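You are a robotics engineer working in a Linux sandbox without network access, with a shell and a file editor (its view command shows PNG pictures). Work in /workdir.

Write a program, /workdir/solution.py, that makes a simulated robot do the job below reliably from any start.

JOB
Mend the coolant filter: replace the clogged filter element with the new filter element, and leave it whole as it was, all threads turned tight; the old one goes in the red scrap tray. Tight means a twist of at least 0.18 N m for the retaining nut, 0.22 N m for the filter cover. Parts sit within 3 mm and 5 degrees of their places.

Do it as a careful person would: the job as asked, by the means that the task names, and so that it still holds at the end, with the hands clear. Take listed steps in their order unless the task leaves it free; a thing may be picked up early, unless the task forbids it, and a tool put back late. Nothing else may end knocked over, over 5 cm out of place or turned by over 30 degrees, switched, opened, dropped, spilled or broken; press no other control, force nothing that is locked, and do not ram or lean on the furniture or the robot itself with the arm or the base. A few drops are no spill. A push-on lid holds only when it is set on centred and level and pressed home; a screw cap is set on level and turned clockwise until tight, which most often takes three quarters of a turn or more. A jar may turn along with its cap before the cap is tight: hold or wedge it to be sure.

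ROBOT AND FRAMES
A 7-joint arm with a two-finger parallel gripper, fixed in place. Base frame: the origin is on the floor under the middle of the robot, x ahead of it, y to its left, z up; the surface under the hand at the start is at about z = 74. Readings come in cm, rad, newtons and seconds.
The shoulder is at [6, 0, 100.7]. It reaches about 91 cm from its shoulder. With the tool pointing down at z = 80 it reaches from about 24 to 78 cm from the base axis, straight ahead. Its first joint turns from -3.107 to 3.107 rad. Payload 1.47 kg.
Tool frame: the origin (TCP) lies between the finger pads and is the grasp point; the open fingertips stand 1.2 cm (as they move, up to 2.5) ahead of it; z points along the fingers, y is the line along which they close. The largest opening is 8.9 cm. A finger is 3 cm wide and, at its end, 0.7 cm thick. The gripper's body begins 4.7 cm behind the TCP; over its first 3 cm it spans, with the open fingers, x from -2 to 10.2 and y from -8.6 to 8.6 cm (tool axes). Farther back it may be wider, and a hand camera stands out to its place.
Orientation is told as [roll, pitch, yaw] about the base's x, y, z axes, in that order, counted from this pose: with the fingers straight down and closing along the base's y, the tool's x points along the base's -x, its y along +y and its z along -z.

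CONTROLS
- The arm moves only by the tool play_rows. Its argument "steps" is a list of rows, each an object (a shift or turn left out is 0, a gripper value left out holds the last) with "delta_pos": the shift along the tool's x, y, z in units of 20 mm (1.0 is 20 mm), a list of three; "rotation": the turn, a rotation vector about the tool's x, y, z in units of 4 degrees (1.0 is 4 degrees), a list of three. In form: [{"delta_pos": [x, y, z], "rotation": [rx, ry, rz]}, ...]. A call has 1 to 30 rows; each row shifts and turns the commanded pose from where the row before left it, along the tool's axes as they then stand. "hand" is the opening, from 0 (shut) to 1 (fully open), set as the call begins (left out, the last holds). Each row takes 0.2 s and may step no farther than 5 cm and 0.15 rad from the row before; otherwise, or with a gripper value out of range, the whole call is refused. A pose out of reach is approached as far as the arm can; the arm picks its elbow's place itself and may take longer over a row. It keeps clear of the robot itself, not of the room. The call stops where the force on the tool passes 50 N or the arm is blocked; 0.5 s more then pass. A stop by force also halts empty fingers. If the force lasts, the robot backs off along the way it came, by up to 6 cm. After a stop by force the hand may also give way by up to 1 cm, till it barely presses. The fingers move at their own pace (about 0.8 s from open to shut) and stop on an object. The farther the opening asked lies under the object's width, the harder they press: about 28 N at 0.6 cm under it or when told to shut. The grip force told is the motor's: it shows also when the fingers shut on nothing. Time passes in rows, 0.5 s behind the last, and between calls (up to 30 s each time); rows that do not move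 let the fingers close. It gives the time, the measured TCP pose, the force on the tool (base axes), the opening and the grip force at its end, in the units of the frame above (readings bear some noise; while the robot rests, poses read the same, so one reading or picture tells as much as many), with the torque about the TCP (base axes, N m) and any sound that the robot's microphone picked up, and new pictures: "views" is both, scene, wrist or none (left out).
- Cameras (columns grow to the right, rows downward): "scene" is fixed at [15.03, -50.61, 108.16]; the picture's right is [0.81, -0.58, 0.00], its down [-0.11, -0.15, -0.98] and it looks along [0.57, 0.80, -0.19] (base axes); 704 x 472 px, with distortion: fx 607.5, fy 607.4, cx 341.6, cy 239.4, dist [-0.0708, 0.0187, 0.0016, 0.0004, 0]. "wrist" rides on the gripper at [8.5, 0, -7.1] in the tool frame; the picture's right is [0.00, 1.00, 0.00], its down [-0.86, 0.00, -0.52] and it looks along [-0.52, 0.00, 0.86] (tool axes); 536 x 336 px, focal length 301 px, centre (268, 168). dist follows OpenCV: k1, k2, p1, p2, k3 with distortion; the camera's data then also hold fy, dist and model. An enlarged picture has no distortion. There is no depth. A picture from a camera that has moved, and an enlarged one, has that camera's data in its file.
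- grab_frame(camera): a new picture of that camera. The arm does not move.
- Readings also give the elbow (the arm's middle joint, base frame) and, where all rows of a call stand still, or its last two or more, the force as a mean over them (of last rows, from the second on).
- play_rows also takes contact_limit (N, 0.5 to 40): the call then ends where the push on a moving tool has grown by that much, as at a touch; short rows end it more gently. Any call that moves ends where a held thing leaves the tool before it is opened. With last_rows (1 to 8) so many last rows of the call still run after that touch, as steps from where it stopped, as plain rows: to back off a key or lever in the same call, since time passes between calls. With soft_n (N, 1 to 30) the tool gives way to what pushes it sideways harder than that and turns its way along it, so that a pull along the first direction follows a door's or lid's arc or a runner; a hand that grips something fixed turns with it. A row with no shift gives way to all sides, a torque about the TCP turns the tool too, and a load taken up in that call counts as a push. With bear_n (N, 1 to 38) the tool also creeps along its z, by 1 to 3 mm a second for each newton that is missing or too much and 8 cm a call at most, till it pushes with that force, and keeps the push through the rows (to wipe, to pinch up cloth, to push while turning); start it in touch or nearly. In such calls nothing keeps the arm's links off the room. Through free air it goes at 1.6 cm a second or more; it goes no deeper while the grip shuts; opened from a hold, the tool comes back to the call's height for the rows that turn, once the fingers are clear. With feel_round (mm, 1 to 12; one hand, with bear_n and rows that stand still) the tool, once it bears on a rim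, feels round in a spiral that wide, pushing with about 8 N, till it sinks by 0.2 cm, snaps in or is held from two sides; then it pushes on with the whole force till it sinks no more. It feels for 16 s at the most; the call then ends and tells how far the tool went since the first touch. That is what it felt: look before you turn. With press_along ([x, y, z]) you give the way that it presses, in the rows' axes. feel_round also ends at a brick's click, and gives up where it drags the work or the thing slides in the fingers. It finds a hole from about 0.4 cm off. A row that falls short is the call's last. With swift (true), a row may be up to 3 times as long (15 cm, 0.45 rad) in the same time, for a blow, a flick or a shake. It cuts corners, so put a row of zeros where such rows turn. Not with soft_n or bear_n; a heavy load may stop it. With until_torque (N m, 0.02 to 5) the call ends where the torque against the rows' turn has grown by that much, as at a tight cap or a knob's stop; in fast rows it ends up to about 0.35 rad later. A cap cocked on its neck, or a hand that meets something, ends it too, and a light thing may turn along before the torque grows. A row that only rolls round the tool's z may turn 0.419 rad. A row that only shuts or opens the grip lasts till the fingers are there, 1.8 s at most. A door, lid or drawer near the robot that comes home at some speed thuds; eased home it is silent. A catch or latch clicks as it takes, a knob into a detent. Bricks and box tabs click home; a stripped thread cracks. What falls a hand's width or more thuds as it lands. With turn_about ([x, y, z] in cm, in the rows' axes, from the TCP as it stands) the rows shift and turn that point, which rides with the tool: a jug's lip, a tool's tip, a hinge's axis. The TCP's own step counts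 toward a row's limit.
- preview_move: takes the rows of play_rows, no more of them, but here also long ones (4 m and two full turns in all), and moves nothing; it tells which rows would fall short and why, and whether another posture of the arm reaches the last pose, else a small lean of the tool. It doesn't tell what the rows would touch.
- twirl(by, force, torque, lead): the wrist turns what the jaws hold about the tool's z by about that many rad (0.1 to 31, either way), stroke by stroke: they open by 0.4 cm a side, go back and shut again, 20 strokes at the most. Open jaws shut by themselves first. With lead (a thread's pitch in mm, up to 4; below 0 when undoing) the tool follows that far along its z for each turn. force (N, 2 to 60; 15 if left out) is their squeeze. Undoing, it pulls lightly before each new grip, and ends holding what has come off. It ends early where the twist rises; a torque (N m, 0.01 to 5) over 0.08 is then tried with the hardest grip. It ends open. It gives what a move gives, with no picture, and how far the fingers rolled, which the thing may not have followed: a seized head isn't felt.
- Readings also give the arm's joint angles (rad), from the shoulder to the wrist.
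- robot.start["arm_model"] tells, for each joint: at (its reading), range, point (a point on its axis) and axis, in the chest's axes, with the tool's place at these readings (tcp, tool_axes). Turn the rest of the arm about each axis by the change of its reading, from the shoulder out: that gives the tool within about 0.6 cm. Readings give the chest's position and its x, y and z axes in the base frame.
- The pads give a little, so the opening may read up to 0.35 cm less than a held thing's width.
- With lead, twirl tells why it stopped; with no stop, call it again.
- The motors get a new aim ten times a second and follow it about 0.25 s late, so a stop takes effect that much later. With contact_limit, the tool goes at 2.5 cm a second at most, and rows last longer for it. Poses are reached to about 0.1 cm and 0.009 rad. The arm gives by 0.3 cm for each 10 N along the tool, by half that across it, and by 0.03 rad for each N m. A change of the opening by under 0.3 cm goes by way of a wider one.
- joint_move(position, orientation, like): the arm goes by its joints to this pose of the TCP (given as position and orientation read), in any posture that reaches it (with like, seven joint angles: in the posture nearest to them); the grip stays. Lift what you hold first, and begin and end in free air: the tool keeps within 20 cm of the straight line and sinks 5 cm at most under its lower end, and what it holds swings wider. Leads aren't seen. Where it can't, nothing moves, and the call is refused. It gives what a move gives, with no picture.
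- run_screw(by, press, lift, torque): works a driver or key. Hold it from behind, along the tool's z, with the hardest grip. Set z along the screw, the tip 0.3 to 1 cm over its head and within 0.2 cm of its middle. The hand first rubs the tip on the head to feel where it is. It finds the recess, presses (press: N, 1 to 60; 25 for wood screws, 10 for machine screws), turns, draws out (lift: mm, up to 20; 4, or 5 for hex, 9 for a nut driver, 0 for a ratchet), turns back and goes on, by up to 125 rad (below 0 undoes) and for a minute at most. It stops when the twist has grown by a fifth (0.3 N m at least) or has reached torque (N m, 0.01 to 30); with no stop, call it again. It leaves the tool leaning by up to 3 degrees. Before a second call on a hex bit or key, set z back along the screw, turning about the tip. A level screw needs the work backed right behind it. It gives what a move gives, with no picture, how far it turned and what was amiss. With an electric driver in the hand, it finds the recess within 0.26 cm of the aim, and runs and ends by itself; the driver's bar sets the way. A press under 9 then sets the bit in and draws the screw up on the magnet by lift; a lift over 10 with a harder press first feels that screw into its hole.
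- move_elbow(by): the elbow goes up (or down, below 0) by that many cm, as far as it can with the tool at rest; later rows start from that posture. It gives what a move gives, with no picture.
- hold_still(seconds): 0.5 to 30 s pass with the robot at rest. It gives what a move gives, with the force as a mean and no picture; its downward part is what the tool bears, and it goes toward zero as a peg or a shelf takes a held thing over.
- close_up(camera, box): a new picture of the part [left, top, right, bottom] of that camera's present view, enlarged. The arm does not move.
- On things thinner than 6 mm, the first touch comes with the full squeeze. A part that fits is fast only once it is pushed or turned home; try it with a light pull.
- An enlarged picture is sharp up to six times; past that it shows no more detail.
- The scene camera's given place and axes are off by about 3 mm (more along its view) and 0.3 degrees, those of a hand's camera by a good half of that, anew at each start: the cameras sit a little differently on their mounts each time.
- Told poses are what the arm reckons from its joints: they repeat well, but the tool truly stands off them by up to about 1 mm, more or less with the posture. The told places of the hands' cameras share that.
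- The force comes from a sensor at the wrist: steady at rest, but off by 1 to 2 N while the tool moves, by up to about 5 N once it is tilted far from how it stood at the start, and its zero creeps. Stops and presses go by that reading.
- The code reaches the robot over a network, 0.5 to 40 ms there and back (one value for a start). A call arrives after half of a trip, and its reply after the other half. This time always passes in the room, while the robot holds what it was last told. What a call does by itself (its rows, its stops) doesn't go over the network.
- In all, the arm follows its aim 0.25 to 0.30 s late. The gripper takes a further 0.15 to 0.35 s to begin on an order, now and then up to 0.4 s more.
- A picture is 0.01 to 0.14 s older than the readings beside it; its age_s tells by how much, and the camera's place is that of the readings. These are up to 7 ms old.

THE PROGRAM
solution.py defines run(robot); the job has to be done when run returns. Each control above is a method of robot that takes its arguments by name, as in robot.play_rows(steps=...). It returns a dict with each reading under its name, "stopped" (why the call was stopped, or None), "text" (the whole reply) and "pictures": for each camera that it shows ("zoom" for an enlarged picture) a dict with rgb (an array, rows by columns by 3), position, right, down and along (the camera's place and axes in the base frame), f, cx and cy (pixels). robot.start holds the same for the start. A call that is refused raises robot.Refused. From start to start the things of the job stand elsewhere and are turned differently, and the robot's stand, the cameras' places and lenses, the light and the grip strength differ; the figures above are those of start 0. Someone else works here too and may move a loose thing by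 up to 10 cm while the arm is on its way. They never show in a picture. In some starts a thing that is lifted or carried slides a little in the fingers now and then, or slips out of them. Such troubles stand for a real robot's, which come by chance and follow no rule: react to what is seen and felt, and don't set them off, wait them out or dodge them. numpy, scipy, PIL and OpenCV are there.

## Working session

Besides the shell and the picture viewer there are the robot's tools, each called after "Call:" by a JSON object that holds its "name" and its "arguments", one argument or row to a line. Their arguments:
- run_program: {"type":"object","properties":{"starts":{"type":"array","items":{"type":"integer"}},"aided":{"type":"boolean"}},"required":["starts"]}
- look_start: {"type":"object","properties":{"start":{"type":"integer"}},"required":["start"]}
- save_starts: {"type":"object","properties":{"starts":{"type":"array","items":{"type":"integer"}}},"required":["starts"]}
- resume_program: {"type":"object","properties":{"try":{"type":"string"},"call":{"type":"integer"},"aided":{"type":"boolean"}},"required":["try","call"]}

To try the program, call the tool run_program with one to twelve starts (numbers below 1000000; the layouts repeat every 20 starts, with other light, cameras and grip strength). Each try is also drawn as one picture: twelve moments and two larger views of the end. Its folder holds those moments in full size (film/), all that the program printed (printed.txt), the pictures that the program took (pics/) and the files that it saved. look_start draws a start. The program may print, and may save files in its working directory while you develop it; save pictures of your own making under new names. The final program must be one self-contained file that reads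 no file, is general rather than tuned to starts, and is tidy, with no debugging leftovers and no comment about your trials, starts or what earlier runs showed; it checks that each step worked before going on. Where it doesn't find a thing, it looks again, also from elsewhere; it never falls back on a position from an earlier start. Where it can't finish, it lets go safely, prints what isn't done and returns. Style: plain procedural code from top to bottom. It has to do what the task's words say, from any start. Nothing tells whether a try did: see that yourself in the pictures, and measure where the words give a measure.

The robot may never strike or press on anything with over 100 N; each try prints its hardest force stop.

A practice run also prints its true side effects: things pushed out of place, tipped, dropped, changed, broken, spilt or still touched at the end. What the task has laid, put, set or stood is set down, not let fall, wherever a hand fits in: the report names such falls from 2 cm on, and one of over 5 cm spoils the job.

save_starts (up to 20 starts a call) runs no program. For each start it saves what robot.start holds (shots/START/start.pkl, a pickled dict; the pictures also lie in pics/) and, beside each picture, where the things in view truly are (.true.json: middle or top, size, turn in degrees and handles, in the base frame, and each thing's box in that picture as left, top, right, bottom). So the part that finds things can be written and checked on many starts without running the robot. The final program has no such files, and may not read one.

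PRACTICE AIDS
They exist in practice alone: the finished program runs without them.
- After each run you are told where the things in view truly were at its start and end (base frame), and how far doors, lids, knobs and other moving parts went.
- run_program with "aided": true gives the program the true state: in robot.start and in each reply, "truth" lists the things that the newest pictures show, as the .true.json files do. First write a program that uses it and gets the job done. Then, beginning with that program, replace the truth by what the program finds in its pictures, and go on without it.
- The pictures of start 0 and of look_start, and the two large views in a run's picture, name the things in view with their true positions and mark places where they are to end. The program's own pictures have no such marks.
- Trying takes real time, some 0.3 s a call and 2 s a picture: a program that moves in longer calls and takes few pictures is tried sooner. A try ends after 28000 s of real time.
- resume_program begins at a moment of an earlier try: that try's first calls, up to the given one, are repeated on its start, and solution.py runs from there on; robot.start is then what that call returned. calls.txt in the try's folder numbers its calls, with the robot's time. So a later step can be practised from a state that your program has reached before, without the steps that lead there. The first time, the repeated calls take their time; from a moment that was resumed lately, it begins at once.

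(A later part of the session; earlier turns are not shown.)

```bash
cd /workdir; cat dev/build.sh; wc -l dev/main.py; sed -n 1,420p dev/main.py
```

```text
#!/bin/bash
# build.sh plain | log | drop SEED [cover nut new old]
cd /workdir
case $1 in
 plain) cp dev/main.py solution.py;;
 log) cat dev/main.py dev/tail.py > solution.py;;
 drop) cat dev/main.py dev/tail.py dev/drop.py > solution.py
   echo "SEED = $2; BIAS = 1; P_DROP = dict(zip(('filter cover', 'retaining nut', 'new element', 'clogged element'), (${3:-.6}, ${4:-.6}, ${5:-.7}, ${6:-.7})))" >> solution.py;;
esac
python3 -m py_compile solution.py && tail -1 solution.py
1251 dev/main.py
"""Replaces the clogged element of the coolant filter.

All things are found with the hand's camera, by matching the outlines of their known shapes.
Lengths are in cm, angles in rad, forces in N and twists in N m.
"""
import cv2
import numpy as np
from scipy.spatial.transform import Rotation

# ---------------------------------------------------------------- the things

# Ranges of log brightness, log red/green and log blue/green, all counted from the bench's grey.
COLOURS = {
    "blue": ((-9, 9), (-9, -0.15), (0.15, 9)),
    "white": ((-0.1, 9), (-0.06, 0.1), (-0.16, 0.06)),
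    "pleat": ((-1.0, 0.3), (0.0, 0.1), (-0.18, -0.07)),
    "dark": ((-9, -0.9), (-0.2, 0.5), (-0.9, 0.2)),
    "brown": ((-1.5, 0.3), (0.09, 0.25), (-0.36, -0.18)),
    "dirt": ((-9, -0.9), (0.11, 0.4), (-0.45, -0.15)),
    "brass": ((-1.7, 9), (0.05, 0.4), (-9, -0.4)),
    "red": ((-9, 9), (0.5, 9), (-0.35, 0.3)),
    "black": ((-9, -0.4), (-0.1, 0.12), (-0.15, 0.1)),
    "paper": ((0.2, 9), (-0.06, 0.12), (-0.16, 0.06)),
    "bench": ((-0.35, 0.25), (-0.04, 0.04), (-0.04, 0.04)),
    "clear": ((-9, 9), (-9, 9), (-9, 9)),
}
COLOUR_NAMES = list(COLOURS)

# Loose parts are stacks of cylinders (from, to, radius, colour).
# grip: the TCP's height over the top; aslant: the part's middle in the tool frame in a slanting grip;
# seat: the height of its foot over the bench when fitted; thread: how far it screws down.
COVER = dict(name="filter cover", colour="blue", height=11.0, radius=2.9, grip=-1.1, aslant=(-3.6, 0, 3.1),
             seat=4.0, pitch=0.2, thread=0.6, twist=0.33,
             sections=[(0, 1.5, 2.82, "blue"), (9, 10.8, 2.88, "blue"), (10.8, 11, 2.75, "blue"),
                       (-0.01, 1.51, 2.45, "clear")])
NUT = dict(name="retaining nut", colour="brass", height=1.8, radius=1.35, grip=1.2, aslant=(-0.2, 0, 2.3),
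           seat=11.2, pitch=0.125, thread=0.75, twist=0.33,
           sections=[(0, 0.28, 1.43, "brass"), (0.28, 1.8, 1.31, "brass"), (0.05, 1.75, 0.37, "dark")])
NEW = dict(name="new element", colour="pleat", height=7.2, radius=2.0, grip=-0.8, aslant=(0, 0, 1.5), seat=4.0,
           sections=[(0, 0.5, 1.97, "white"), (0.5, 6.7, 1.94, "pleat"), (6.7, 7.2, 1.97, "white"),
                     (0.15, 7.05, 0.76, "dark")])
OLD = dict(NEW, name="clogged element", colour="dirt",
           sections=[(0, 0.5, 1.97, "brown"), (0.5, 6.7, 1.94, "dirt"), (6.7, 7.2, 1.97, "brown"),
                     (0.15, 7.05, 0.76, "dark")])
PARTS = (COVER, NUT, NEW, OLD)

# Flat things are lines of corners, at a height over the bench.
PLATE = dict(name="filter", colour="black", height=0.6,
             corners=[(7.5, -5, 0), (7.5, 5, 0), (-7.5, 5, 0), (-7.5, -5, 0), (7.5, -5, 0)])
BLOCK = dict(PLATE, height=4.0, corners=[(4.7, 3.6, 0)])
TRAY = dict(name="scrap tray", colour="red", height=3.5,
            corners=[(8.3, -6.3, 0), (8.3, 6.3, 0), (-8.3, 6.3, 0), (-8.3, -6.3, 0), (8.3, -6.3, 0)])
LEAFLET = dict(name="leaflet", colour="paper", height=0.1,
               corners=[(-21, 8, 11.4), (-21, 0, 0), (21, 0, 0), (21, 8, 11.4)])

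ROUGH_BENCH = 74.0      # measured more closely on the filter
STUD_TOP = 12.7         # over the bench
CEILING = 30.0          # over the bench; the fingers clear everything from here on
FOUND, LIKELY, SURE = 0.28, 0.36, 0.45      # outline scores
LONGEST_REACH = 91.0    # from the shoulder
WRIST_LIMIT = 2.95      # of the last joint, either way
STROKE = 5.0            # of the wrist, between two grips on a thread
CAMERA_LOW, CAMERA_HIGH = np.radians(35), np.radians(-55)   # tool tilts, a quarter turn apart

UP = np.array([0.0, 0.0, 1.0])
FLAT = np.array([1.0, 1.0, 0.0])
LEVEL = np.eye(3)[:2]

state = {}      # the robot, its last reading and commanded pose, what it holds, the camera's errors
places = {}     # name -> (middle, axis) of each thing whose place is known


class Mishap(Exception):
    """A step did not go as it should."""


def unit(vectors):
    return vectors / (np.linalg.norm(vectors, axis=-1, keepdims=True) + 1e-12)


def level(angle):
    return np.array([np.cos(angle), np.sin(angle), 0.0])


def bearing(vector):
    return np.arctan2(vector[1], vector[0])


def wrap(angle):
    return (angle + np.pi) % (2 * np.pi) - np.pi


def frame_along(axis):
    return np.array([axis, np.cross(UP, axis), UP])


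def above(point, height):
    """The point at this height over the bench."""
    return point * FLAT + UP * (state["bench"] + height)


def on_post(height):
    return above(state["post"], height)


def seated(part):
    return on_post(part["seat"] + part["height"] / 2), UP


def is_on_post(centre):
    return np.linalg.norm((centre - state["post"]) * FLAT) < 1.5


# ---------------------------------------------------------------- pictures

def look():
    """A picture from the hand's camera, as colours counted from the bench's and a map of edge directions."""
    view = dict(state["robot"].grab_frame(camera="wrist")["pictures"]["wrist"])
    axes = np.array([view["right"], view["down"], view["along"]], float)
    view["position"] = np.array(view["position"], float) + state["camera"][:3] @ axes
    view["axes"] = Rotation.from_rotvec(state["camera"][3:] @ axes).apply(axes)
    light = np.log(cv2.GaussianBlur(view["rgb"].astype(np.float32), (0, 0), 0.8) + 8)
    light -= state.setdefault("cast", np.median(light[:len(light) // 2].reshape(-1, 3), axis=0))
    tone = np.dstack([light.mean(2), light[..., 0] - light[..., 1], light[..., 2] - light[..., 1]])
    grey = (np.hypot(tone[..., 1], tone[..., 2]) < 0.08) & (np.abs(tone[..., 0] + 0.1) < 0.4)
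    tone[..., 0] -= np.median(tone[..., 0][grey]) if grey.any() else 0
    dx, dy = (cv2.Sobel(tone, cv2.CV_32F, *way) * np.float32([1, 2, 2]) / 8 for way in ((1, 0), (0, 1)))
    doubled = np.dstack([(dx * dx - dy * dy).sum(2), (2 * dx * dy).sum(2)])
    peak = cv2.dilate(np.linalg.norm(doubled, axis=2), np.ones((5, 5), np.uint8))
    view.update(tone=tone, colours={}, edges={0: doubled / (peak + 0.0005)[..., None]})
    return view


def colour(view, name):
    """How well each pixel has this colour, from 0 to 1."""
    if name not in view["colours"]:
        low, high = np.float32(COLOURS[name]).T
        off = np.maximum(low - view["tone"], view["tone"] - high) / np.float32([0.3, 0.07, 0.07])
        likeness = np.clip(1 - off, 0, 1).prod(2)
        if name == "brass":
            glare = (view["tone"][..., 0] > 0.55) | (view["rgb"].max(2) > 245)
            likeness = np.maximum(likeness, 0.7 * glare)
        view["colours"][name] = likeness.astype(np.float32)
    return view["colours"][name]


def project(view, points):
    seen = (points - view["position"]) @ view["axes"].T
    return seen[..., :2] / np.maximum(seen[..., 2:], 0.1) * view["f"] + (view["cx"], view["cy"])


def on_plane(view, pixels, z):
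    rays = view["axes"][2] + (pixels - (view["cx"], view["cy"])) / view["f"] @ view["axes"][:2]
    return view["position"] + rays * (z - view["position"][2]) / np.minimum(rays[..., 2:], -0.05)


def sample(image, pixels):
    return cv2.remap(image, pixels.astype(np.float32), None, cv2.INTER_LINEAR)


# ---------------------------------------------------------------- outlines

def colours_hit(part, eye, rays):
    """The colour that each ray meets first on the part (-1: none), in the part's own frame."""
    nearest, found = np.full(len(rays), np.inf), np.full(len(rays), -1)
    a, b = (rays[:, :2] ** 2).sum(1) + 1e-9, rays[:, :2] @ eye[:2]
    for z0, z1, radius, name in part["sections"]:
        square = b * b - a * (eye[:2] @ eye[:2] - radius ** 2)
        root = np.sqrt(np.maximum(square, 0))
        ends = (np.array([[z0], [z1]]) - eye[2]) / (rays[:, 2] + 1e-9)
        enter = np.maximum(ends.min(0), (-b - root) / a)
        leave = np.minimum(ends.max(0), (root - b) / a)
        sunk = 0.5 if name == "dark" else 0     # a bore shows through its chamfer
        hit = (square > 0) & (enter < leave) & (enter - sunk < nearest)
        nearest[hit], found[hit] = enter[hit], COLOUR_NAMES.index(name)
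    return found


def outline(view, thing, centre, axis):
    """The thing's visible edges: points (from its middle), steps along them and the colours on both sides."""
    points, steps = [], []
    if "corners" in thing:
        corners = np.array(thing["corners"]) @ frame_along(axis)
        for a, b in zip(corners, corners[1:]):
            points += list(np.linspace(a, b, 22)[1:-1])
            steps += [(b - a) / 21] * 20
        return np.array(points), np.array(steps), np.tile([COLOUR_NAMES.index(thing["colour"]), -1], (len(points), 1))
    sight = view["position"] - centre
    across = sight - (sight @ axis) * axis + 1e-6
    frame = np.array([unit(across), np.cross(axis, unit(across)), axis])
    eye = frame @ sight + UP * thing["height"] / 2
    for z0, z1, radius, name in thing["sections"]:
        angles, gap = np.linspace(0, 2 * np.pi, 12 + 2 * int(7 * radius), endpoint=False, retstep=True)
        rim = radius * np.stack([np.cos(angles), np.sin(angles), 0 * angles], 1)
        points += [rim + UP * z0, rim + UP * z1]
        steps += [np.cross(UP, rim) * gap * (2 if name == "dark" else 1)] * 2
        count = int(np.ceil((z1 - z0) / 0.4))
        line = np.outer(z0 + (z1 - z0) * (np.arange(count) + 0.5) / count, UP)
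        flank = np.arccos(min(1, radius / eye[0]))
        points += [line + radius * level(flank), line + radius * level(-flank)]
        steps += [np.tile(UP * (z1 - z0) / count, (count, 1))] * 2
    points, steps = np.concatenate(points), np.concatenate(steps)
    normals = unit(np.cross(steps, points - eye))
    probe = 2.5 * np.linalg.norm(sight) / view["f"]
    rays = np.concatenate([points + side * normals - eye for side in (0.015, -0.015, probe, -probe)])
    seen = colours_hit(thing, eye, unit(rays)).reshape(4, -1).T
    keep = (seen[:, 0] != seen[:, 1]) & (seen[:, 2] != seen[:, 3]) & (seen[:, :2] != COLOUR_NAMES.index("clear")).all(1)
    return (points[keep] - UP * thing["height"] / 2) @ frame, steps[keep] @ frame, seen[keep, 2:]


def match(view, points, steps, sides, blur):
    """For each row of outline points, the share that lies on edges of the right direction and colours."""
    if not len(steps):
        return np.zeros(len(points))
    if blur not in view["edges"]:
        view["edges"][blur] = cv2.GaussianBlur(view["edges"][0], (0, 0), blur) * float(np.hypot(1, blur / 1.1))
    pixels = project(view, points).astype(np.float32)
    middle = points.mean(0)
    ways = project(view, middle + steps / 2) - project(view, middle - steps / 2)
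    lengths = np.linalg.norm(ways, axis=1)
    normals = np.float32(unit(ways)[:, ::-1] * (1, -1))
    edges = sample(view["edges"][blur], pixels)
    scores = edges[..., 0] * (normals[:, 0] ** 2 - normals[:, 1] ** 2) + edges[..., 1] * 2 * normals.prod(1)
    scores = np.minimum(scores, 1)
    for side, sign in ((0, 1), (1, -1)):
        for index in set(sides[:, side]) - {-1}:
            chosen = sides[:, side] == index
            beside = pixels[:, chosen] + sign * (2.5 + 0.2 * blur) * normals[chosen]
            scores[:, chosen] *= 0.1 + 0.9 * sample(colour(view, COLOUR_NAMES[index]), beside)
    return scores @ lengths / (lengths.sum() + 1e-9)


def refine(view, thing, centre, axis, shifts, turns=(), spread=1.0):
    """The best (score, middle, axis) nearby. The thing may move along the shifts and turn about the turns."""
    random = np.random.default_rng(0)
    shifts, turns = np.reshape(shifts, (-1, 3)), np.reshape(turns, (-1, 3))
    freedoms = len(shifts) + len(turns)
    pixel = np.linalg.norm(centre - view["position"]) / view["f"]
    while spread > 0.3 * pixel:
        points, steps, sides = outline(view, thing, centre, axis)
        draws = random.uniform(-spread, spread, (300, freedoms))
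        draws[0] = 0
        centres = centre + draws[:, :len(shifts)] @ shifts
        rotations = Rotation.from_rotvec(draws[:, len(shifts):] @ turns).as_matrix()
        blur = 3 if spread > 7 * pixel else 1.5 if spread > 2 * pixel else 0.7
        best = match(view, centres[:, None] + points @ rotations.transpose(0, 2, 1), steps, sides, blur).argmax()
        centre, axis = centres[best], rotations[best] @ axis
        spread *= 0.6 if freedoms < 4 else 0.8
    points, steps, sides = outline(view, thing, centre, axis)
    return float(match(view, (centre + points)[None], steps, sides, 1.5)[0]), centre, axis


def best_of(fits):
    return max(fits, key=lambda fit: fit[0], default=(0.0, None, None))


def search(view, thing, stances):
    """The likeliest fits all over the picture, for stances given as (height over the bench, axis)."""
    rows, columns = view["rgb"].shape[:2]
    present = colour(view, thing["colour"])
    tile = np.mgrid[0:48:4, 0:48:4].reshape(2, -1).T
    guesses = []
    for top in range(0, rows, 48):
        for left in range(0, columns, 48):
            if present[max(0, top - 16):top + 64, max(0, left - 16):left + 64].sum() < 60:
                continue
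            for height, axis in stances:
                centres = on_plane(view, tile + (left, top), state["bench"] + height)
                points, steps, sides = outline(view, thing, centres.mean(0), axis)
                scores = match(view, centres[:, None] + points, steps, sides, 3)
                guesses.append((scores.max(), centres[scores.argmax()], axis))
    fits = []
    for _, centre, axis in sorted(guesses, key=lambda guess: -guess[0]):
        if len(fits) == 8:
            break
        near = np.linalg.norm(centre - state["shoulder"]) < LONGEST_REACH
        if "corners" in thing or (near and not is_hidden(view, thing, centre)):
            fits.append(refine(view, thing, centre, axis, LEVEL, UP * (0.1 if "corners" in thing else 0.25), 0.8))
    return fits


# ---------------------------------------------------------------- what stands on the bench

def solids(skip):
    """The known things but one, as boxes: (middle, axes, half sizes, radius around their third axis)."""
    boxes = []
    if PLATE["name"] in places:
        axes = frame_along(places[PLATE["name"]][1])
        boxes += [(on_post(0), axes, (7.5, 5, 0.6), 0),         # plate
                  (on_post(0), axes, (4.7, 3.6, 4.0), 0),       # block
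                  (on_post(0), axes, (8.2, 1.1, 3.4), 0),       # fittings
                  (on_post(0), axes, (0, 0, 5.2), 2.6),         # neck
                  (on_post(0), axes, (0, 0, STUD_TOP), 0.7)]    # post
    if TRAY["name"] in places:
        centre, axis = places[TRAY["name"]]
        axes = frame_along(axis)
        for side in (1, -1):
            boxes += [(above(centre + side * 8.1 * axes[0], 0), axes, (0.3, 6.3, 3.5), 0),
                      (above(centre + side * 6.1 * axes[1], 0), axes, (8.3, 0.3, 3.5), 0)]
    if LEAFLET["name"] in places:
        centre, axis = places[LEAFLET["name"]]
        slope = unit(np.array([0, 8, 11.4]) @ frame_along(axis))
        face = np.cross(axis, slope)
        boxes.append((centre + 16 * slope - 4 * face, np.array([axis, slope, face]), (21.5, 16.5, 4.2), 0))
    for part in PARTS:
        if part is not skip and part["name"] in places:
            centre, axis = places[part["name"]]
            across = unit(np.cross(axis, (0.6, 0.7, 0.4)))
            axes = np.array([across, np.cross(axis, across), axis])
            boxes.append((centre, axes, (0, 0, part["height"] / 2), part["radius"]))
    return boxes


def distance(points, skip=None):
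    """From each point to the nearest known thing; below zero inside of one."""
    nearest = np.full(points.shape[:-1], 99.0)
    for centre, axes, half, radius in solids(skip):
        out = np.abs((points - centre) @ axes.T) - half
        side = np.linalg.norm(np.maximum(out[..., :2], 0), axis=-1) + np.minimum(out[..., :2].max(-1), 0) - radius
        outside = np.hypot(np.maximum(side, 0), np.maximum(out[..., 2], 0))
        nearest = np.minimum(nearest, outside + np.minimum(np.maximum(side, out[..., 2]), 0))
    return nearest


def is_hidden(view, part, centre):
    sight = centre + np.outer(np.arange(0, 36, 0.6), unit(view["position"] - centre))
    return distance(sight, part).min() < 0


def is_over(thing, point, margin=0.0):
    if thing["name"] not in places:
        return False
    centre, axis = places[thing["name"]]
    return np.all(np.abs(frame_along(axis)[:2] @ (point - centre)) < np.abs(thing["corners"][0][:2]) - margin)


def depth(part, axis):
    """From the part's middle down to its lowest point."""
    return abs(axis[2]) * part["height"] / 2 + np.linalg.norm(axis * FLAT) * part["radius"]


def resting(part, point, axis):
    """The middle of a part that stands or lies at this point."""
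    floor = 0.4 if is_over(TRAY, point) else PLATE["height"] if is_over(PLATE, point) else 0
    if is_over(BLOCK, point) and point[2] > state["bench"] + BLOCK["height"]:
        floor = BLOCK["height"]
    return above(point, floor + (part["height"] / 2 if abs(axis[2]) > 0.7 else part["radius"]))


def map_bench(views):
    """Spots around the filter, each with the room to the nearest place not seen to be bare bench."""
    offsets = np.arange(-45.0, 46.0)
    grid = on_post(0) + np.stack(np.meshgrid(offsets, offsets, [0.0]), -1)[:, :, 0]
    bare = np.zeros(grid.shape[:2], bool)
    for view in views:
        rough = cv2.dilate(np.linalg.norm(view["edges"][0], axis=2), np.ones((7, 7), np.uint8))
        bare |= sample(colour(view, "bench") * (rough < 0.6), project(view, grid)) > 0.5
    bare |= distance(grid) < 3
    room = cv2.distanceTransform(np.pad(cv2.medianBlur(np.uint8(bare), 3), 1), cv2.DIST_L2, 5)[1:-1, 1:-1]
    spots, room = grid[::2, ::2].reshape(-1, 3), room[::2, ::2].ravel()
    reach = np.linalg.norm((spots - state["shoulder"]) * FLAT, axis=1)
    keep = (room > 3) & (reach > 32) & (reach < 62) & (np.linalg.norm(spots - on_post(0), axis=1) < 30)
    if not keep.any():
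        raise Mishap("no bare bench to put things on")
    state["spots"], state["room"] = spots[keep], room[keep]


def free_spot():
    """A bare spot near the filter with room for the hand on all sides, and not toward the bench's front edge."""
    spots = state["spots"]
    room = np.minimum(state["room"], np.minimum(distance(spots + UP), distance(spots + UP * 8) - 2))
    away = spots - on_post(0)
    forward = np.maximum(-away @ state["rearward"] - 5, 0)
    return spots[np.argmax(np.minimum(room, 9) - 0.2 * np.linalg.norm(away, axis=1) - 0.3 * forward)]


# ---------------------------------------------------------------- the arm

def tool_axes(facing, tilt=0.0):
    """The tool's axes as columns. Its camera side faces this bearing; a tilt above zero lowers the camera."""
    x = level(facing) * np.cos(tilt) - UP * np.sin(tilt)
    z = -level(facing) * np.sin(tilt) - UP * np.cos(tilt)
    return np.array([x, np.cross(z, x), z]).T


def measured():
    reading = state["reading"]
    axes = Rotation.from_euler("xyz", reading["orientation"]).as_matrix() @ tool_axes(np.pi)
    return np.array(reading["position"], float), axes


def heading():
    return np.arctan2(state["axes"][0, 1], -state["axes"][1, 1])


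def wrist_at(facing, point):
    """The last joint's angle when the tool faces this way at this point, with the elbow upright."""
    return wrap(bearing(point - state["shoulder"]) - facing)


def facing_for(wrist, point):
    """The way that the tool faces at this point when the last joint stands at this angle."""
    return wrap(bearing(point - state["shoulder"]) - wrist)


def present_wrist():
    joint = state["reading"]["joint angles"][6]
    return joint + wrap(wrist_at(heading(), state["position"]) - joint)


def within_reach(point):
    """The point, or the nearest one at its height that the downward tool reaches."""
    out = point - state["shoulder"]
    farthest = 7.6 + np.sqrt(64.4 ** 2 - (out[2] + 24.7) ** 2)
    return state["shoulder"] + UP * out[2] + unit(out * FLAT) * np.clip(np.linalg.norm(out[:2]), 24, farthest)


def fingertips(opening):
    """How far they stand ahead of the TCP."""
    return 2.6 - 0.017 * opening ** 2
```

```bash
cd /workdir; sed -n 420,850p dev/main.py
```

```text
    return 2.6 - 0.017 * opening ** 2


def gaps(points, axes, opening, skip=None):
    """Distances from balls that fill the hand and its load to the known things, for each TCP point."""
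    half = opening / 2
    balls = [(0, 0, z, 4.8) for z in (-11, -18, -26)]
    balls += [(x, y, -7, 2.3) for x in (0, 4, 8) for y in (-3, 0, 3)]
    for side in (1, -1):
        balls += [(x, side * (half + 0.4), fingertips(opening) - 0.6, 0.6) for x in (-0.9, 0, 0.9)]
        balls += [(x, side * (half + y), z, r) for x in (-0.6, 0.6) for y, z, r in ((0.7, 0, 0.9), (1.1, -2.2, 1.2))]
        balls.append((0, side * (half + 2.2), -5, 2))
    held = state["held"]
    if held:
        reach = (held["part"]["height"] - held["part"]["radius"]) / 2
        balls += [(*(held["centre"] + k * reach * held["axis"]), held["part"]["radius"]) for k in (-1, 0, 1)]
    balls = np.array(balls)
    return distance(points[..., None, :] + balls[:, :3] @ axes.T, skip) - balls[:, 3]


def crowding(points, axes, opening, skip=None):
    """A cost for coming near to things, and a far higher one for meeting them."""
    room = gaps(points, axes, opening, skip)
    return (np.maximum(1.5 - room, 0) ** 2 + 20 * np.maximum(0.1 - room, 0) ** 2).sum(-1)


def rows_to(poses):
    """Rows that lead through these poses, rounded as the robot rounds them, and the pose at their end."""
    rows, position, axes = [], state["position"], state["axes"]
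    for next_position, next_axes in poses:
        shift = np.round(axes.T @ (next_position - position), 2)
        turn = np.round(Rotation.from_matrix(axes.T @ next_axes).as_rotvec(), 3)
        rows.append({"delta_pos": (shift / 2).tolist(), "rotation": (np.degrees(turn) / 4).tolist()})
        position, axes = position + axes @ shift, axes @ Rotation.from_rotvec(turn).as_matrix()
    return rows, position, axes


def review(reading, position, axes, options=()):
    """Takes in the reply to a move that aimed at this pose. Notices a slipped load and a blocked arm."""
    state["reading"] = reading
    reached, reached_axes = measured()
    short = np.linalg.norm(reached - position) > 0.8 or Rotation.from_matrix(axes.T @ reached_axes).magnitude() > 0.1
    yielded = reading["stopped"] or "soft_n" in options or "bear_n" in options
    state["position"], state["axes"] = (reached, reached_axes) if yielded or short else (position, axes)
    held = state["held"]
    if held and (reading["opening"] < held["width"] - 0.9 or "left the tool" in (reading["stopped"] or "")):
        state["held"] = None
        raise Mishap(f"the {held['part']['name']} slipped out of the fingers")
    guarded = {"contact_limit", "until_torque", "bear_n"} & set(options)
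    if (short and not yielded) or (reading["stopped"] and not guarded):
        raise Mishap("the arm was held up")


def play(poses, **options):
    """Runs through the poses and tells whether that was stopped early."""
    rows, position, axes = rows_to(poses)
    review(state["robot"].play_rows(steps=rows or [{}], **options), position, axes, options)
    return bool(state["reading"]["stopped"])


def follow(poses, **options):
    return any(play(poses[first:first + 30], **options) for first in range(0, len(poses), 30))


def move(target=None, turn=0.0, tilt=None, step=3.0, rate=0.4, **options):
    """Goes straight to the target, turning about the vertical and tilting on the way."""
    start, facing, old_tilt = state["position"], heading(), state["tilt"]
    target = start if target is None else target
    tilt = old_tilt if tilt is None else tilt
    length = np.linalg.norm(target - start)
    askew = Rotation.from_matrix(state["axes"].T @ tool_axes(facing, old_tilt)).magnitude() > 0.002
    if tilt or old_tilt or length > 0.08 * abs(turn):
        rate = 0.13
    elif askew:
        play([(start, tool_axes(facing))])
    count = int(max(1, np.ceil(length / step), np.ceil(np.hypot(turn, tilt - old_tilt) / rate)))
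    poses = [(start + (target - start) * k, tool_axes(facing + turn * k, old_tilt + (tilt - old_tilt) * k))
             for k in np.linspace(0, 1, count + 1)[1:]]
    if not tilt and not old_tilt:
        poses = [(within_reach(position), axes) for position, axes in poses]
    try:
        return follow(poses, **options)
    finally:
        lean = np.arctan2(-state["axes"][2, 0], -state["axes"][2, 2])
        state["tilt"] = tilt if abs(lean - tilt) < 0.1 else lean


def rise(height, **options):
    return move(state["position"] + UP * height, **options)


def set_hand(opening):
    play([], hand=min(1.0, opening / 8.9))


def wind_wrist(angle):
    move(turn=state["reading"]["joint angles"][6] - angle)


def take_posture(point, wrist):
    """Goes to the point by the joints. This sets the elbow upright, which wanders sideways as the wrist rolls."""
    facing = facing_for(wrist, point)
    like = [bearing(point - state["shoulder"]), -0.4, 0, 2.0, 0, 1.5, wrist]
    review(state["robot"].joint_move(position=point.tolist(), orientation=[0, 0, wrap(facing - np.pi)], like=like),
           point, tool_axes(facing))


def clear_height(point, facing, lowest):
    """The least z, from the lowest on, above which the hand and its load meet nothing at this point."""
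    heights = np.arange(lowest, max(lowest, state["bench"] + CEILING) + 0.25, 0.5)
    clear = gaps(point * FLAT + np.outer(heights, UP), tool_axes(facing), state["reading"]["opening"]).min(1) > 2.2
    return heights[np.flatnonzero(~clear).max(initial=-1) + 1:].min(initial=heights[-1])


def turn_hand(wrist, lowest):
    """Rises as far as is needed to turn freely, and brings the last joint to this angle."""
    start, swivel = state["position"], abs(state["reading"]["joint angles"][2])
    facings = heading() + np.linspace(0, present_wrist() - wrist, 16)
    sag = 2.5 * swivel
    lift = max(clear_height(start, facing, lowest) for facing in facings) + sag - start[2]
    if lift > 0:
        rise(lift)
    try:
        take_posture(state["position"], wrist)
    except state["robot"].Refused:
        wind_wrist(wrist)


def travel(target, facing):
    """Goes to the target over the things in the way. A load is carried low, so that a slip does little harm.

    The empty hand stays high and then feels its way down; this tells whether it met something.
    """
    held, wrist = state["held"], wrist_at(facing, target)
    lowest = min(target[2], state["position"][2]) if held else target[2]
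    if abs(present_wrist() - wrist) > 0.4 or abs(state["reading"]["joint angles"][2]) > (1.0 if held else 0.4):
        turn_hand(wrist, lowest)
    start, first = state["position"], heading()
    turn = wrap(facing - first)
    length = np.linalg.norm((target - start) * FLAT)
    shares = np.linspace(0, 1, int(length + 8 * abs(turn)) + 2)
    way = (start + np.outer(shares, target - start)) * FLAT
    heights = np.array([clear_height(point, first + turn * k, lowest) for point, k in zip(way, shares)])
    if not held:
        heights[:] = max(heights.max(), start[2])
    heights[0], heights[-1] = max(heights[0], start[2]), max(heights[-1], target[2])
    heights = (heights - 2 * length * np.abs(shares[:, None] - shares)).max(1)     # no steeper than 2 in 1
    corners = np.vstack([start, way + np.outer(heights, UP), target if held else way[-1] + UP * heights[-1]])
    corners = np.column_stack([corners, first + turn * np.r_[0, shares, 1]])
    legs = np.diff(corners, axis=0)
    rows = np.r_[0, np.cumsum(np.maximum(np.linalg.norm(legs[:, :3], axis=1) / 2.4, np.abs(legs[:, 3]) / 0.13))]
    marks = np.linspace(0, rows[-1], int(rows[-1]) + 2)[1:]
    poses = np.array([np.interp(marks, rows, column) for column in corners.T]).T
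    follow([(within_reach(pose[:3]), tool_axes(pose[3])) for pose in poses])
    return state["position"][2] > target[2] + 0.05 and move(target, step=0.5, contact_limit=5)


def best_facing(point, opening):
    """The facing that leaves the hand most room at this point and turns the wrist little."""
    wrists = np.r_[np.clip(present_wrist(), -2.65, 2.65), np.arange(-2.6, 2.65, 0.1)]
    costs = [crowding(point, tool_axes(facing_for(wrist, point)), opening) for wrist in wrists]
    return facing_for(wrists[np.argmin(costs + 0.3 * np.abs(wrists - wrists[0]))], point)


def feel_top(expected):
    """Feels, with nearly shut fingers, how high over the bench the topmost part on the post ends."""
    opening = 1.6
    move(on_post(max(expected, STUD_TOP) + fingertips(opening) + 1.5))
    set_hand(opening)
    touched = move(on_post(expected + fingertips(opening) - 1.2), step=0.1, contact_limit=2)
    top = state["position"][2] - fingertips(opening) - state["bench"]
    move(on_post(max(expected, STUD_TOP) + 6))
    if not touched:
        raise Mishap("nothing to feel on the filter")
    return top


# ---------------------------------------------------------------- finding things

def is_two_ended(part):
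    return "thread" in part


def stances(thing):
    if "corners" in thing:
        return [(thing["height"], level(angle)) for angle in np.arange(0, np.pi, 0.2)]
    signs = (1, -1) if is_two_ended(thing) else (1,)
    return ([(thing["height"] / 2, sign * UP) for sign in signs]
            + [(thing["radius"], sign * level(angle)) for sign in signs for angle in np.arange(0, np.pi, np.pi / 10)])


def fit_near(view, part, centre, axis):
    """The part's best fit near this pose: at rest either way round or, if clearly better, propped up or leaning."""
    if is_on_post(centre):
        return fit_on_post(view, part)
    plain = UP * np.sign(axis[2]) if abs(axis[2]) > 0.7 else unit(axis * FLAT)
    rest = on_plane(view, project(view, centre), resting(part, centre, plain)[2])
    fits = [refine(view, part, rest, plain, LEVEL, UP * 0.25)]
    if is_two_ended(part):
        score, *pose = refine(view, part, fits[0][1], -fits[0][2], LEVEL, UP * 0.25, 0.4)
        fits.append((score - 0.04, *pose))
    _, rest, plain = best_of(fits)
    for slope in (-0.35, -0.15, 0.15, 0.35) if abs(plain[2]) < 0.7 else ():
        sloping = unit(plain + UP * slope)
        propped = on_plane(view, project(view, rest), state["bench"] + depth(part, sloping))
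        score, *pose = refine(view, part, propped, sloping, LEVEL, UP * 0.25, 0.5)
        fits.append((score - 0.05, *pose))
    score, centre, axis = refine(view, part, centre, axis, np.eye(3), np.eye(3) * 0.6 / part["height"] ** 0.5)
    sunk = max(state["bench"] + depth(part, axis) - centre[2] - 0.2, 0)
    return best_of(fits + [(score - 0.12 - 0.3 * sunk, centre, axis)])


def fit_on_post(view, part):
    """The part's best fit on the filter: seated, higher up, or caught on the stud and leaning."""
    score, centre, _ = best_of(refine(view, part, seated(part)[0] + UP * lift, UP, np.eye(3) * (0.4, 0.4, 1))
                               for lift in (0, 1.2))
    upright = score, centre * UP + state["post"], UP
    leans = [unit(UP + 0.55 * level(angle)) for angle in np.arange(0, 6, 0.8)] if score < SURE else []
    poses = [(centre, UP)] + [(on_post(STUD_TOP - 2) + axis * part["height"] / 2, axis) for axis in leans]
    score, *pose = best_of(refine(view, part, *pose, np.eye(3), LEVEL * 0.6 / part["height"] ** 0.5) for pose in poses)
    return best_of([upright, (score - 0.15, *pose)])


def fit_on_block(view, part):
    """The best fit of a part that rests on the filter's block, beside the neck."""
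    fits = search(view, part, [(BLOCK["height"] + height, axis) for height, axis in stances(part)])
    return best_of(fit for fit in fits if is_over(BLOCK, fit[1]))


def toward_cap(view, centre, axis):
    """A standing cover's axis, pointing to its cap: the upper end shows either that or the opening."""
    axis = axis * np.sign(axis[2])
    disc = np.array([level(angle) for angle in np.arange(0, 6, 0.5)])
    pixels = project(view, (centre + axis * COVER["height"] / 2 + 0.8 * disc)[None])
    return -axis if sample(1 - colour(view, "blue"), pixels).mean() > 0.55 else axis


def spot(view, thing):
    """Notes where the picture shows the thing and returns the score, or forgets its place and returns 0."""
    known = places.pop(thing["name"], None)
    if "corners" in thing:
        fit = best_of(search(view, thing, stances(thing)))
    else:
        fit = fit_near(view, thing, *known) if known else (0.0, None, None)
        if known and np.linalg.norm(fit[1] - known[0]) < 0.5:
            fit = (fit[0] + 0.06, *fit[1:])     # what has stayed put may be half hidden by the fingers
        if fit[0] < SURE:
            found = best_of(search(view, thing, stances(thing)))
            if thing is NUT:
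                found = best_of([found, fit_on_block(view, thing)])
            elsewhere = fit[0] > FOUND and found[0] > 0 and np.linalg.norm(found[1] - fit[1]) > 10
            if found[0] > fit[0] + (0.15 if elsewhere else 0.05):
                fit = best_of([found, fit_near(view, thing, *found[1:])])
            if fit[0] and not is_on_post(fit[1]) and distance(fit[1], thing) < 0.3:
                fit = (0.0, None, None)         # a piece of something else
            fit = best_of([fit, fit_on_post(view, thing)])
    score, centre, axis = fit
    if score < FOUND:
        return 0
    if thing is COVER and abs(axis[2]) > 0.7:
        axis = toward_cap(view, centre, axis)
    places[thing["name"]] = centre, axis
    return score


def find(thing):
    """Looks from all sides, first around the hand, then around the filter. Doubtful sightings come last."""
    if not state["held"]:
        set_hand(8.9)
    post, aside, doubtful = state["post"], 30 * np.cross(state["rearward"], UP), []
    for near, offset in ((state["position"], 8), (post, 0), (post, 18), (post + aside, 0), (post - aside, 0)):
        for wrist in np.array([2.4, 0.8, -0.8, -2.4]) * np.copysign(1, state["reading"]["joint angles"][6]):
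            point = within_reach(above(near + offset * level(facing_for(wrist, near)), CEILING))
            travel(point, facing_for(wrist, point))
            score = spot(look(), thing)
            if score > LIKELY:
                return
            if score:
                doubtful.append((score, *places.pop(thing["name"])))
    if not doubtful:
        raise Mishap(f"the {thing['name']} is nowhere to be seen")
    places[thing["name"]] = best_of(doubtful)[1:]


def find_filter():
    """Looks over the bench until the filter's cover is seen. Returns that picture and the cover's middle."""
    for angle, side in ((0, 1), (-0.7, 1), (0.7, -1), (0, -1), (-1.3, 1), (1.3, -1)):
        take_posture(above(state["shoulder"] + 36 * level(angle), CEILING + 8), 2.6 * side)
        view = look()
        middle = COVER["seat"] + COVER["height"] / 2
        score, centre, _ = best_of(search(view, COVER, [(middle + off, UP) for off in (-3, 0, 3)]))
        if score > FOUND:
            score, centre, _ = refine(view, COVER, centre, UP, [*LEVEL, 2 * unit(centre - view["position"])])
        if score > SURE:
            return view, centre
    raise Mishap("the filter is nowhere to be seen")


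def calibrate(sightings):
    """From several sightings of the seated cover: the post's place and the errors of the camera's mount."""
    rows, values = [np.eye(6, 8) / np.array([[0.2, 0.2, 0.35, 0.005, 0.005, 0.005]]).T], [np.zeros(6)]
    for view, centre in sightings:
        ray = centre - view["position"]
        weight = (np.eye(3) - 0.7 * np.outer(unit(ray), unit(ray))) / (0.02 + 0.001 * np.linalg.norm(ray))
        rows.append(weight @ np.hstack([-view["axes"].T, -np.cross(view["axes"], ray).T, LEVEL.T]))
        values.append(weight @ (centre - seated(COVER)[0] * UP))
    solution = np.linalg.lstsq(np.vstack(rows), np.concatenate(values), rcond=None)[0]
    state["camera"], state["post"] = solution[:6], solution[6:] @ LEVEL


def survey():
    """Finds the filter, measures the bench's height and the camera's errors, and notes all other things."""
    places.clear()
    state["camera"] = np.zeros(6)
    set_hand(8.9)
    view, centre = find_filter()
    state["post"] = centre * FLAT
    state["bench"] = centre[2] - COVER["seat"] - COVER["height"] / 2
    side = np.sign(state["reading"]["joint angles"][6])
    views, sightings = [view], []
    for height, wrist in ((CEILING, 2.4), (CEILING, 0.8), (CEILING, -0.8), (CEILING, -2.4),
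                          (20, -2.2), (20, 0), (20, 2.2)):
        point = within_reach(on_post(height))
        travel(point, facing_for(side * wrist, point))
        views.append(look())
        score, centre, _ = refine(views[-1], COVER, *seated(COVER), np.eye(3), spread=1.5)
        if score > SURE:
            sightings.append((views[-1], centre))
            state["post"] = np.mean([centre for _, centre in sightings], axis=0) * FLAT
            state["bench"] += (centre[2] - seated(COVER)[0][2]) / len(sightings)
    if len(sightings) < 4:
        raise Mishap("the filter cannot be made out well enough")
    top = COVER["seat"] + COVER["height"]
    state["bench"] += feel_top(top) - top
    calibrate(sightings)

    angles = np.arange(0, np.pi, 0.26)
    plate = best_of(refine(view, PLATE, on_post(PLATE["height"]), level(angle), LEVEL * 0.5, UP * 0.15)
                    for view in views[:3] for angle in angles)
    places[PLATE["name"]] = on_post(PLATE["height"]), plate[2]
    for part in (COVER, NUT, OLD):
        places[part["name"]] = seated(part)
    front = bearing(plate[2] * np.sign(np.cross(plate[2], state["post"])[2]))
    state["rearward"] = level(front + np.pi / 2)
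    leaning = [(LEAFLET["height"], level(front + angle)) for angle in np.arange(-0.49, 0.5, 0.07)]
    for thing, poses in ((LEAFLET, leaning), (TRAY, stances(TRAY)), (NEW, stances(NEW)[:1])):
        score, *pose = best_of(fit for view in views[:5] for fit in search(view, thing, poses))
        if score > LIKELY:
            places[thing["name"]] = tuple(pose)
    for thing in (TRAY, NEW):
        if thing["name"] not in places:
            find(thing)
    map_bench(views[:5])


# ---------------------------------------------------------------- picking up and setting down

def close_on(part, width):
    """Shuts the fingers and tells whether they are as far apart as the part is wide."""
    set_hand(0)
    return abs(state["reading"]["opening"] - width) < 0.5


def hold(part):
    """Notes that the part is now in the hand, and how."""
    centre, axis = places.pop(part["name"])
    position, axes = measured()
    state["held"] = dict(part=part, width=state["reading"]["opening"], axis=axes.T @ axis,
                         centre=axes.T @ (centre - position) * (1, 0, 1))


def lift_to(point):
    """Lifts the held part. One that hooks on the filter is drawn away from it first, or else given up."""
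    stuck = move(point, step=0.5, contact_limit=10)
    if stuck and not is_on_post(point):
        away = 3 * unit((point - state["post"]) * FLAT)
        stuck = any(move(target + away, step=0.5, contact_limit=10) for target in (state["position"] - UP * 0.3, point))
    if stuck:
        part, state["held"] = state["held"]["part"], None
        raise Mishap(f"the {part['name']} is stuck")


def grip_point(part, shift=0.0):
    """Where the TCP goes for a grip from above, and how high the part's top is. A lying part is taken at a shift."""
    centre, axis = places[part["name"]]
    if abs(axis[2]) > 0.7:
        top = centre + axis * np.sign(axis[2]) * part["height"] / 2
        return top + UP * part["grip"], top[2]
    past_middle = min(1.1, part["radius"] - 0.55)
    return centre + shift * axis + UP * (fingertips(2 * part["radius"]) - past_middle), centre[2] + depth(part, axis)


def choose_grip(part, attempt):
    """The (facing, shift, width, opening) with most room for the hand. Later attempts are varied."""
    centre, axis = places[part["name"]]
    across, standing = 2 * part["radius"], abs(axis[2]) > 0.98
    grips = []      # (cost, facing, shift, width)
    if standing or part is NUT:     # a lying nut lines itself up with the fingers
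        grips += [(0 if standing else 3, facing_for(wrist, centre), 0, across) for wrist in np.arange(-2.9, 3, 0.1)]
    for facing in () if standing else (bearing(axis), bearing(-axis)):
        grips += [(0.1 * abs(shift), facing, shift, across) for shift in np.array([0, -0.3, 0.3]) * (part["height"] - 1.8)]
        if part["height"] < 8 and abs(axis[2]) < 0.2:
            grips.append((0.5, facing + np.pi / 2, 0, part["height"]))
    wanted = -STROKE / 2 if "thread" in part else present_wrist()
    options = []
    for cost, facing, shift, width in grips:
        wrist = wrist_at(facing, centre)
        cost += 0.05 * abs(wrist - wanted) + 0.3 * max(abs(wrist) - 2.5, 0) + 10 * max(abs(wrist) - WRIST_LIMIT, 0)
        for opening, tightness in ((min(8.9, width + 2.4), 0), (width + 1.1, 2)):
            luck = state["random"].uniform(0, max(attempt - 1, 0))
            room = crowding(grip_point(part, shift)[0], tool_axes(facing), opening, part)
            options.append((cost + tightness + luck + room, facing, shift, width, opening))
    return min(options)[1:]


def reach_for(part, facing, shift, opening):
    """Brings the open fingers around a loose part, looking again on the way down.

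    Tells whether that worked, with the part still where and how it was.
    """
    centre, axis = places[part["name"]]
    point, top = grip_point(part, shift)
    set_hand(opening)
    if travel(point + UP * 9, facing_for(np.clip(wrist_at(facing, point), -WRIST_LIMIT, WRIST_LIMIT), point)):
        places.pop(part["name"])
        return False
    for height in (top + fingertips(opening) + 0.8 - point[2], 0, None):
        if not spot(look(), part):
            return False
        seen, seen_axis = places[part["name"]]
        if np.linalg.norm(seen - centre) > 1.5 or abs(seen_axis @ axis) < 0.9:
```

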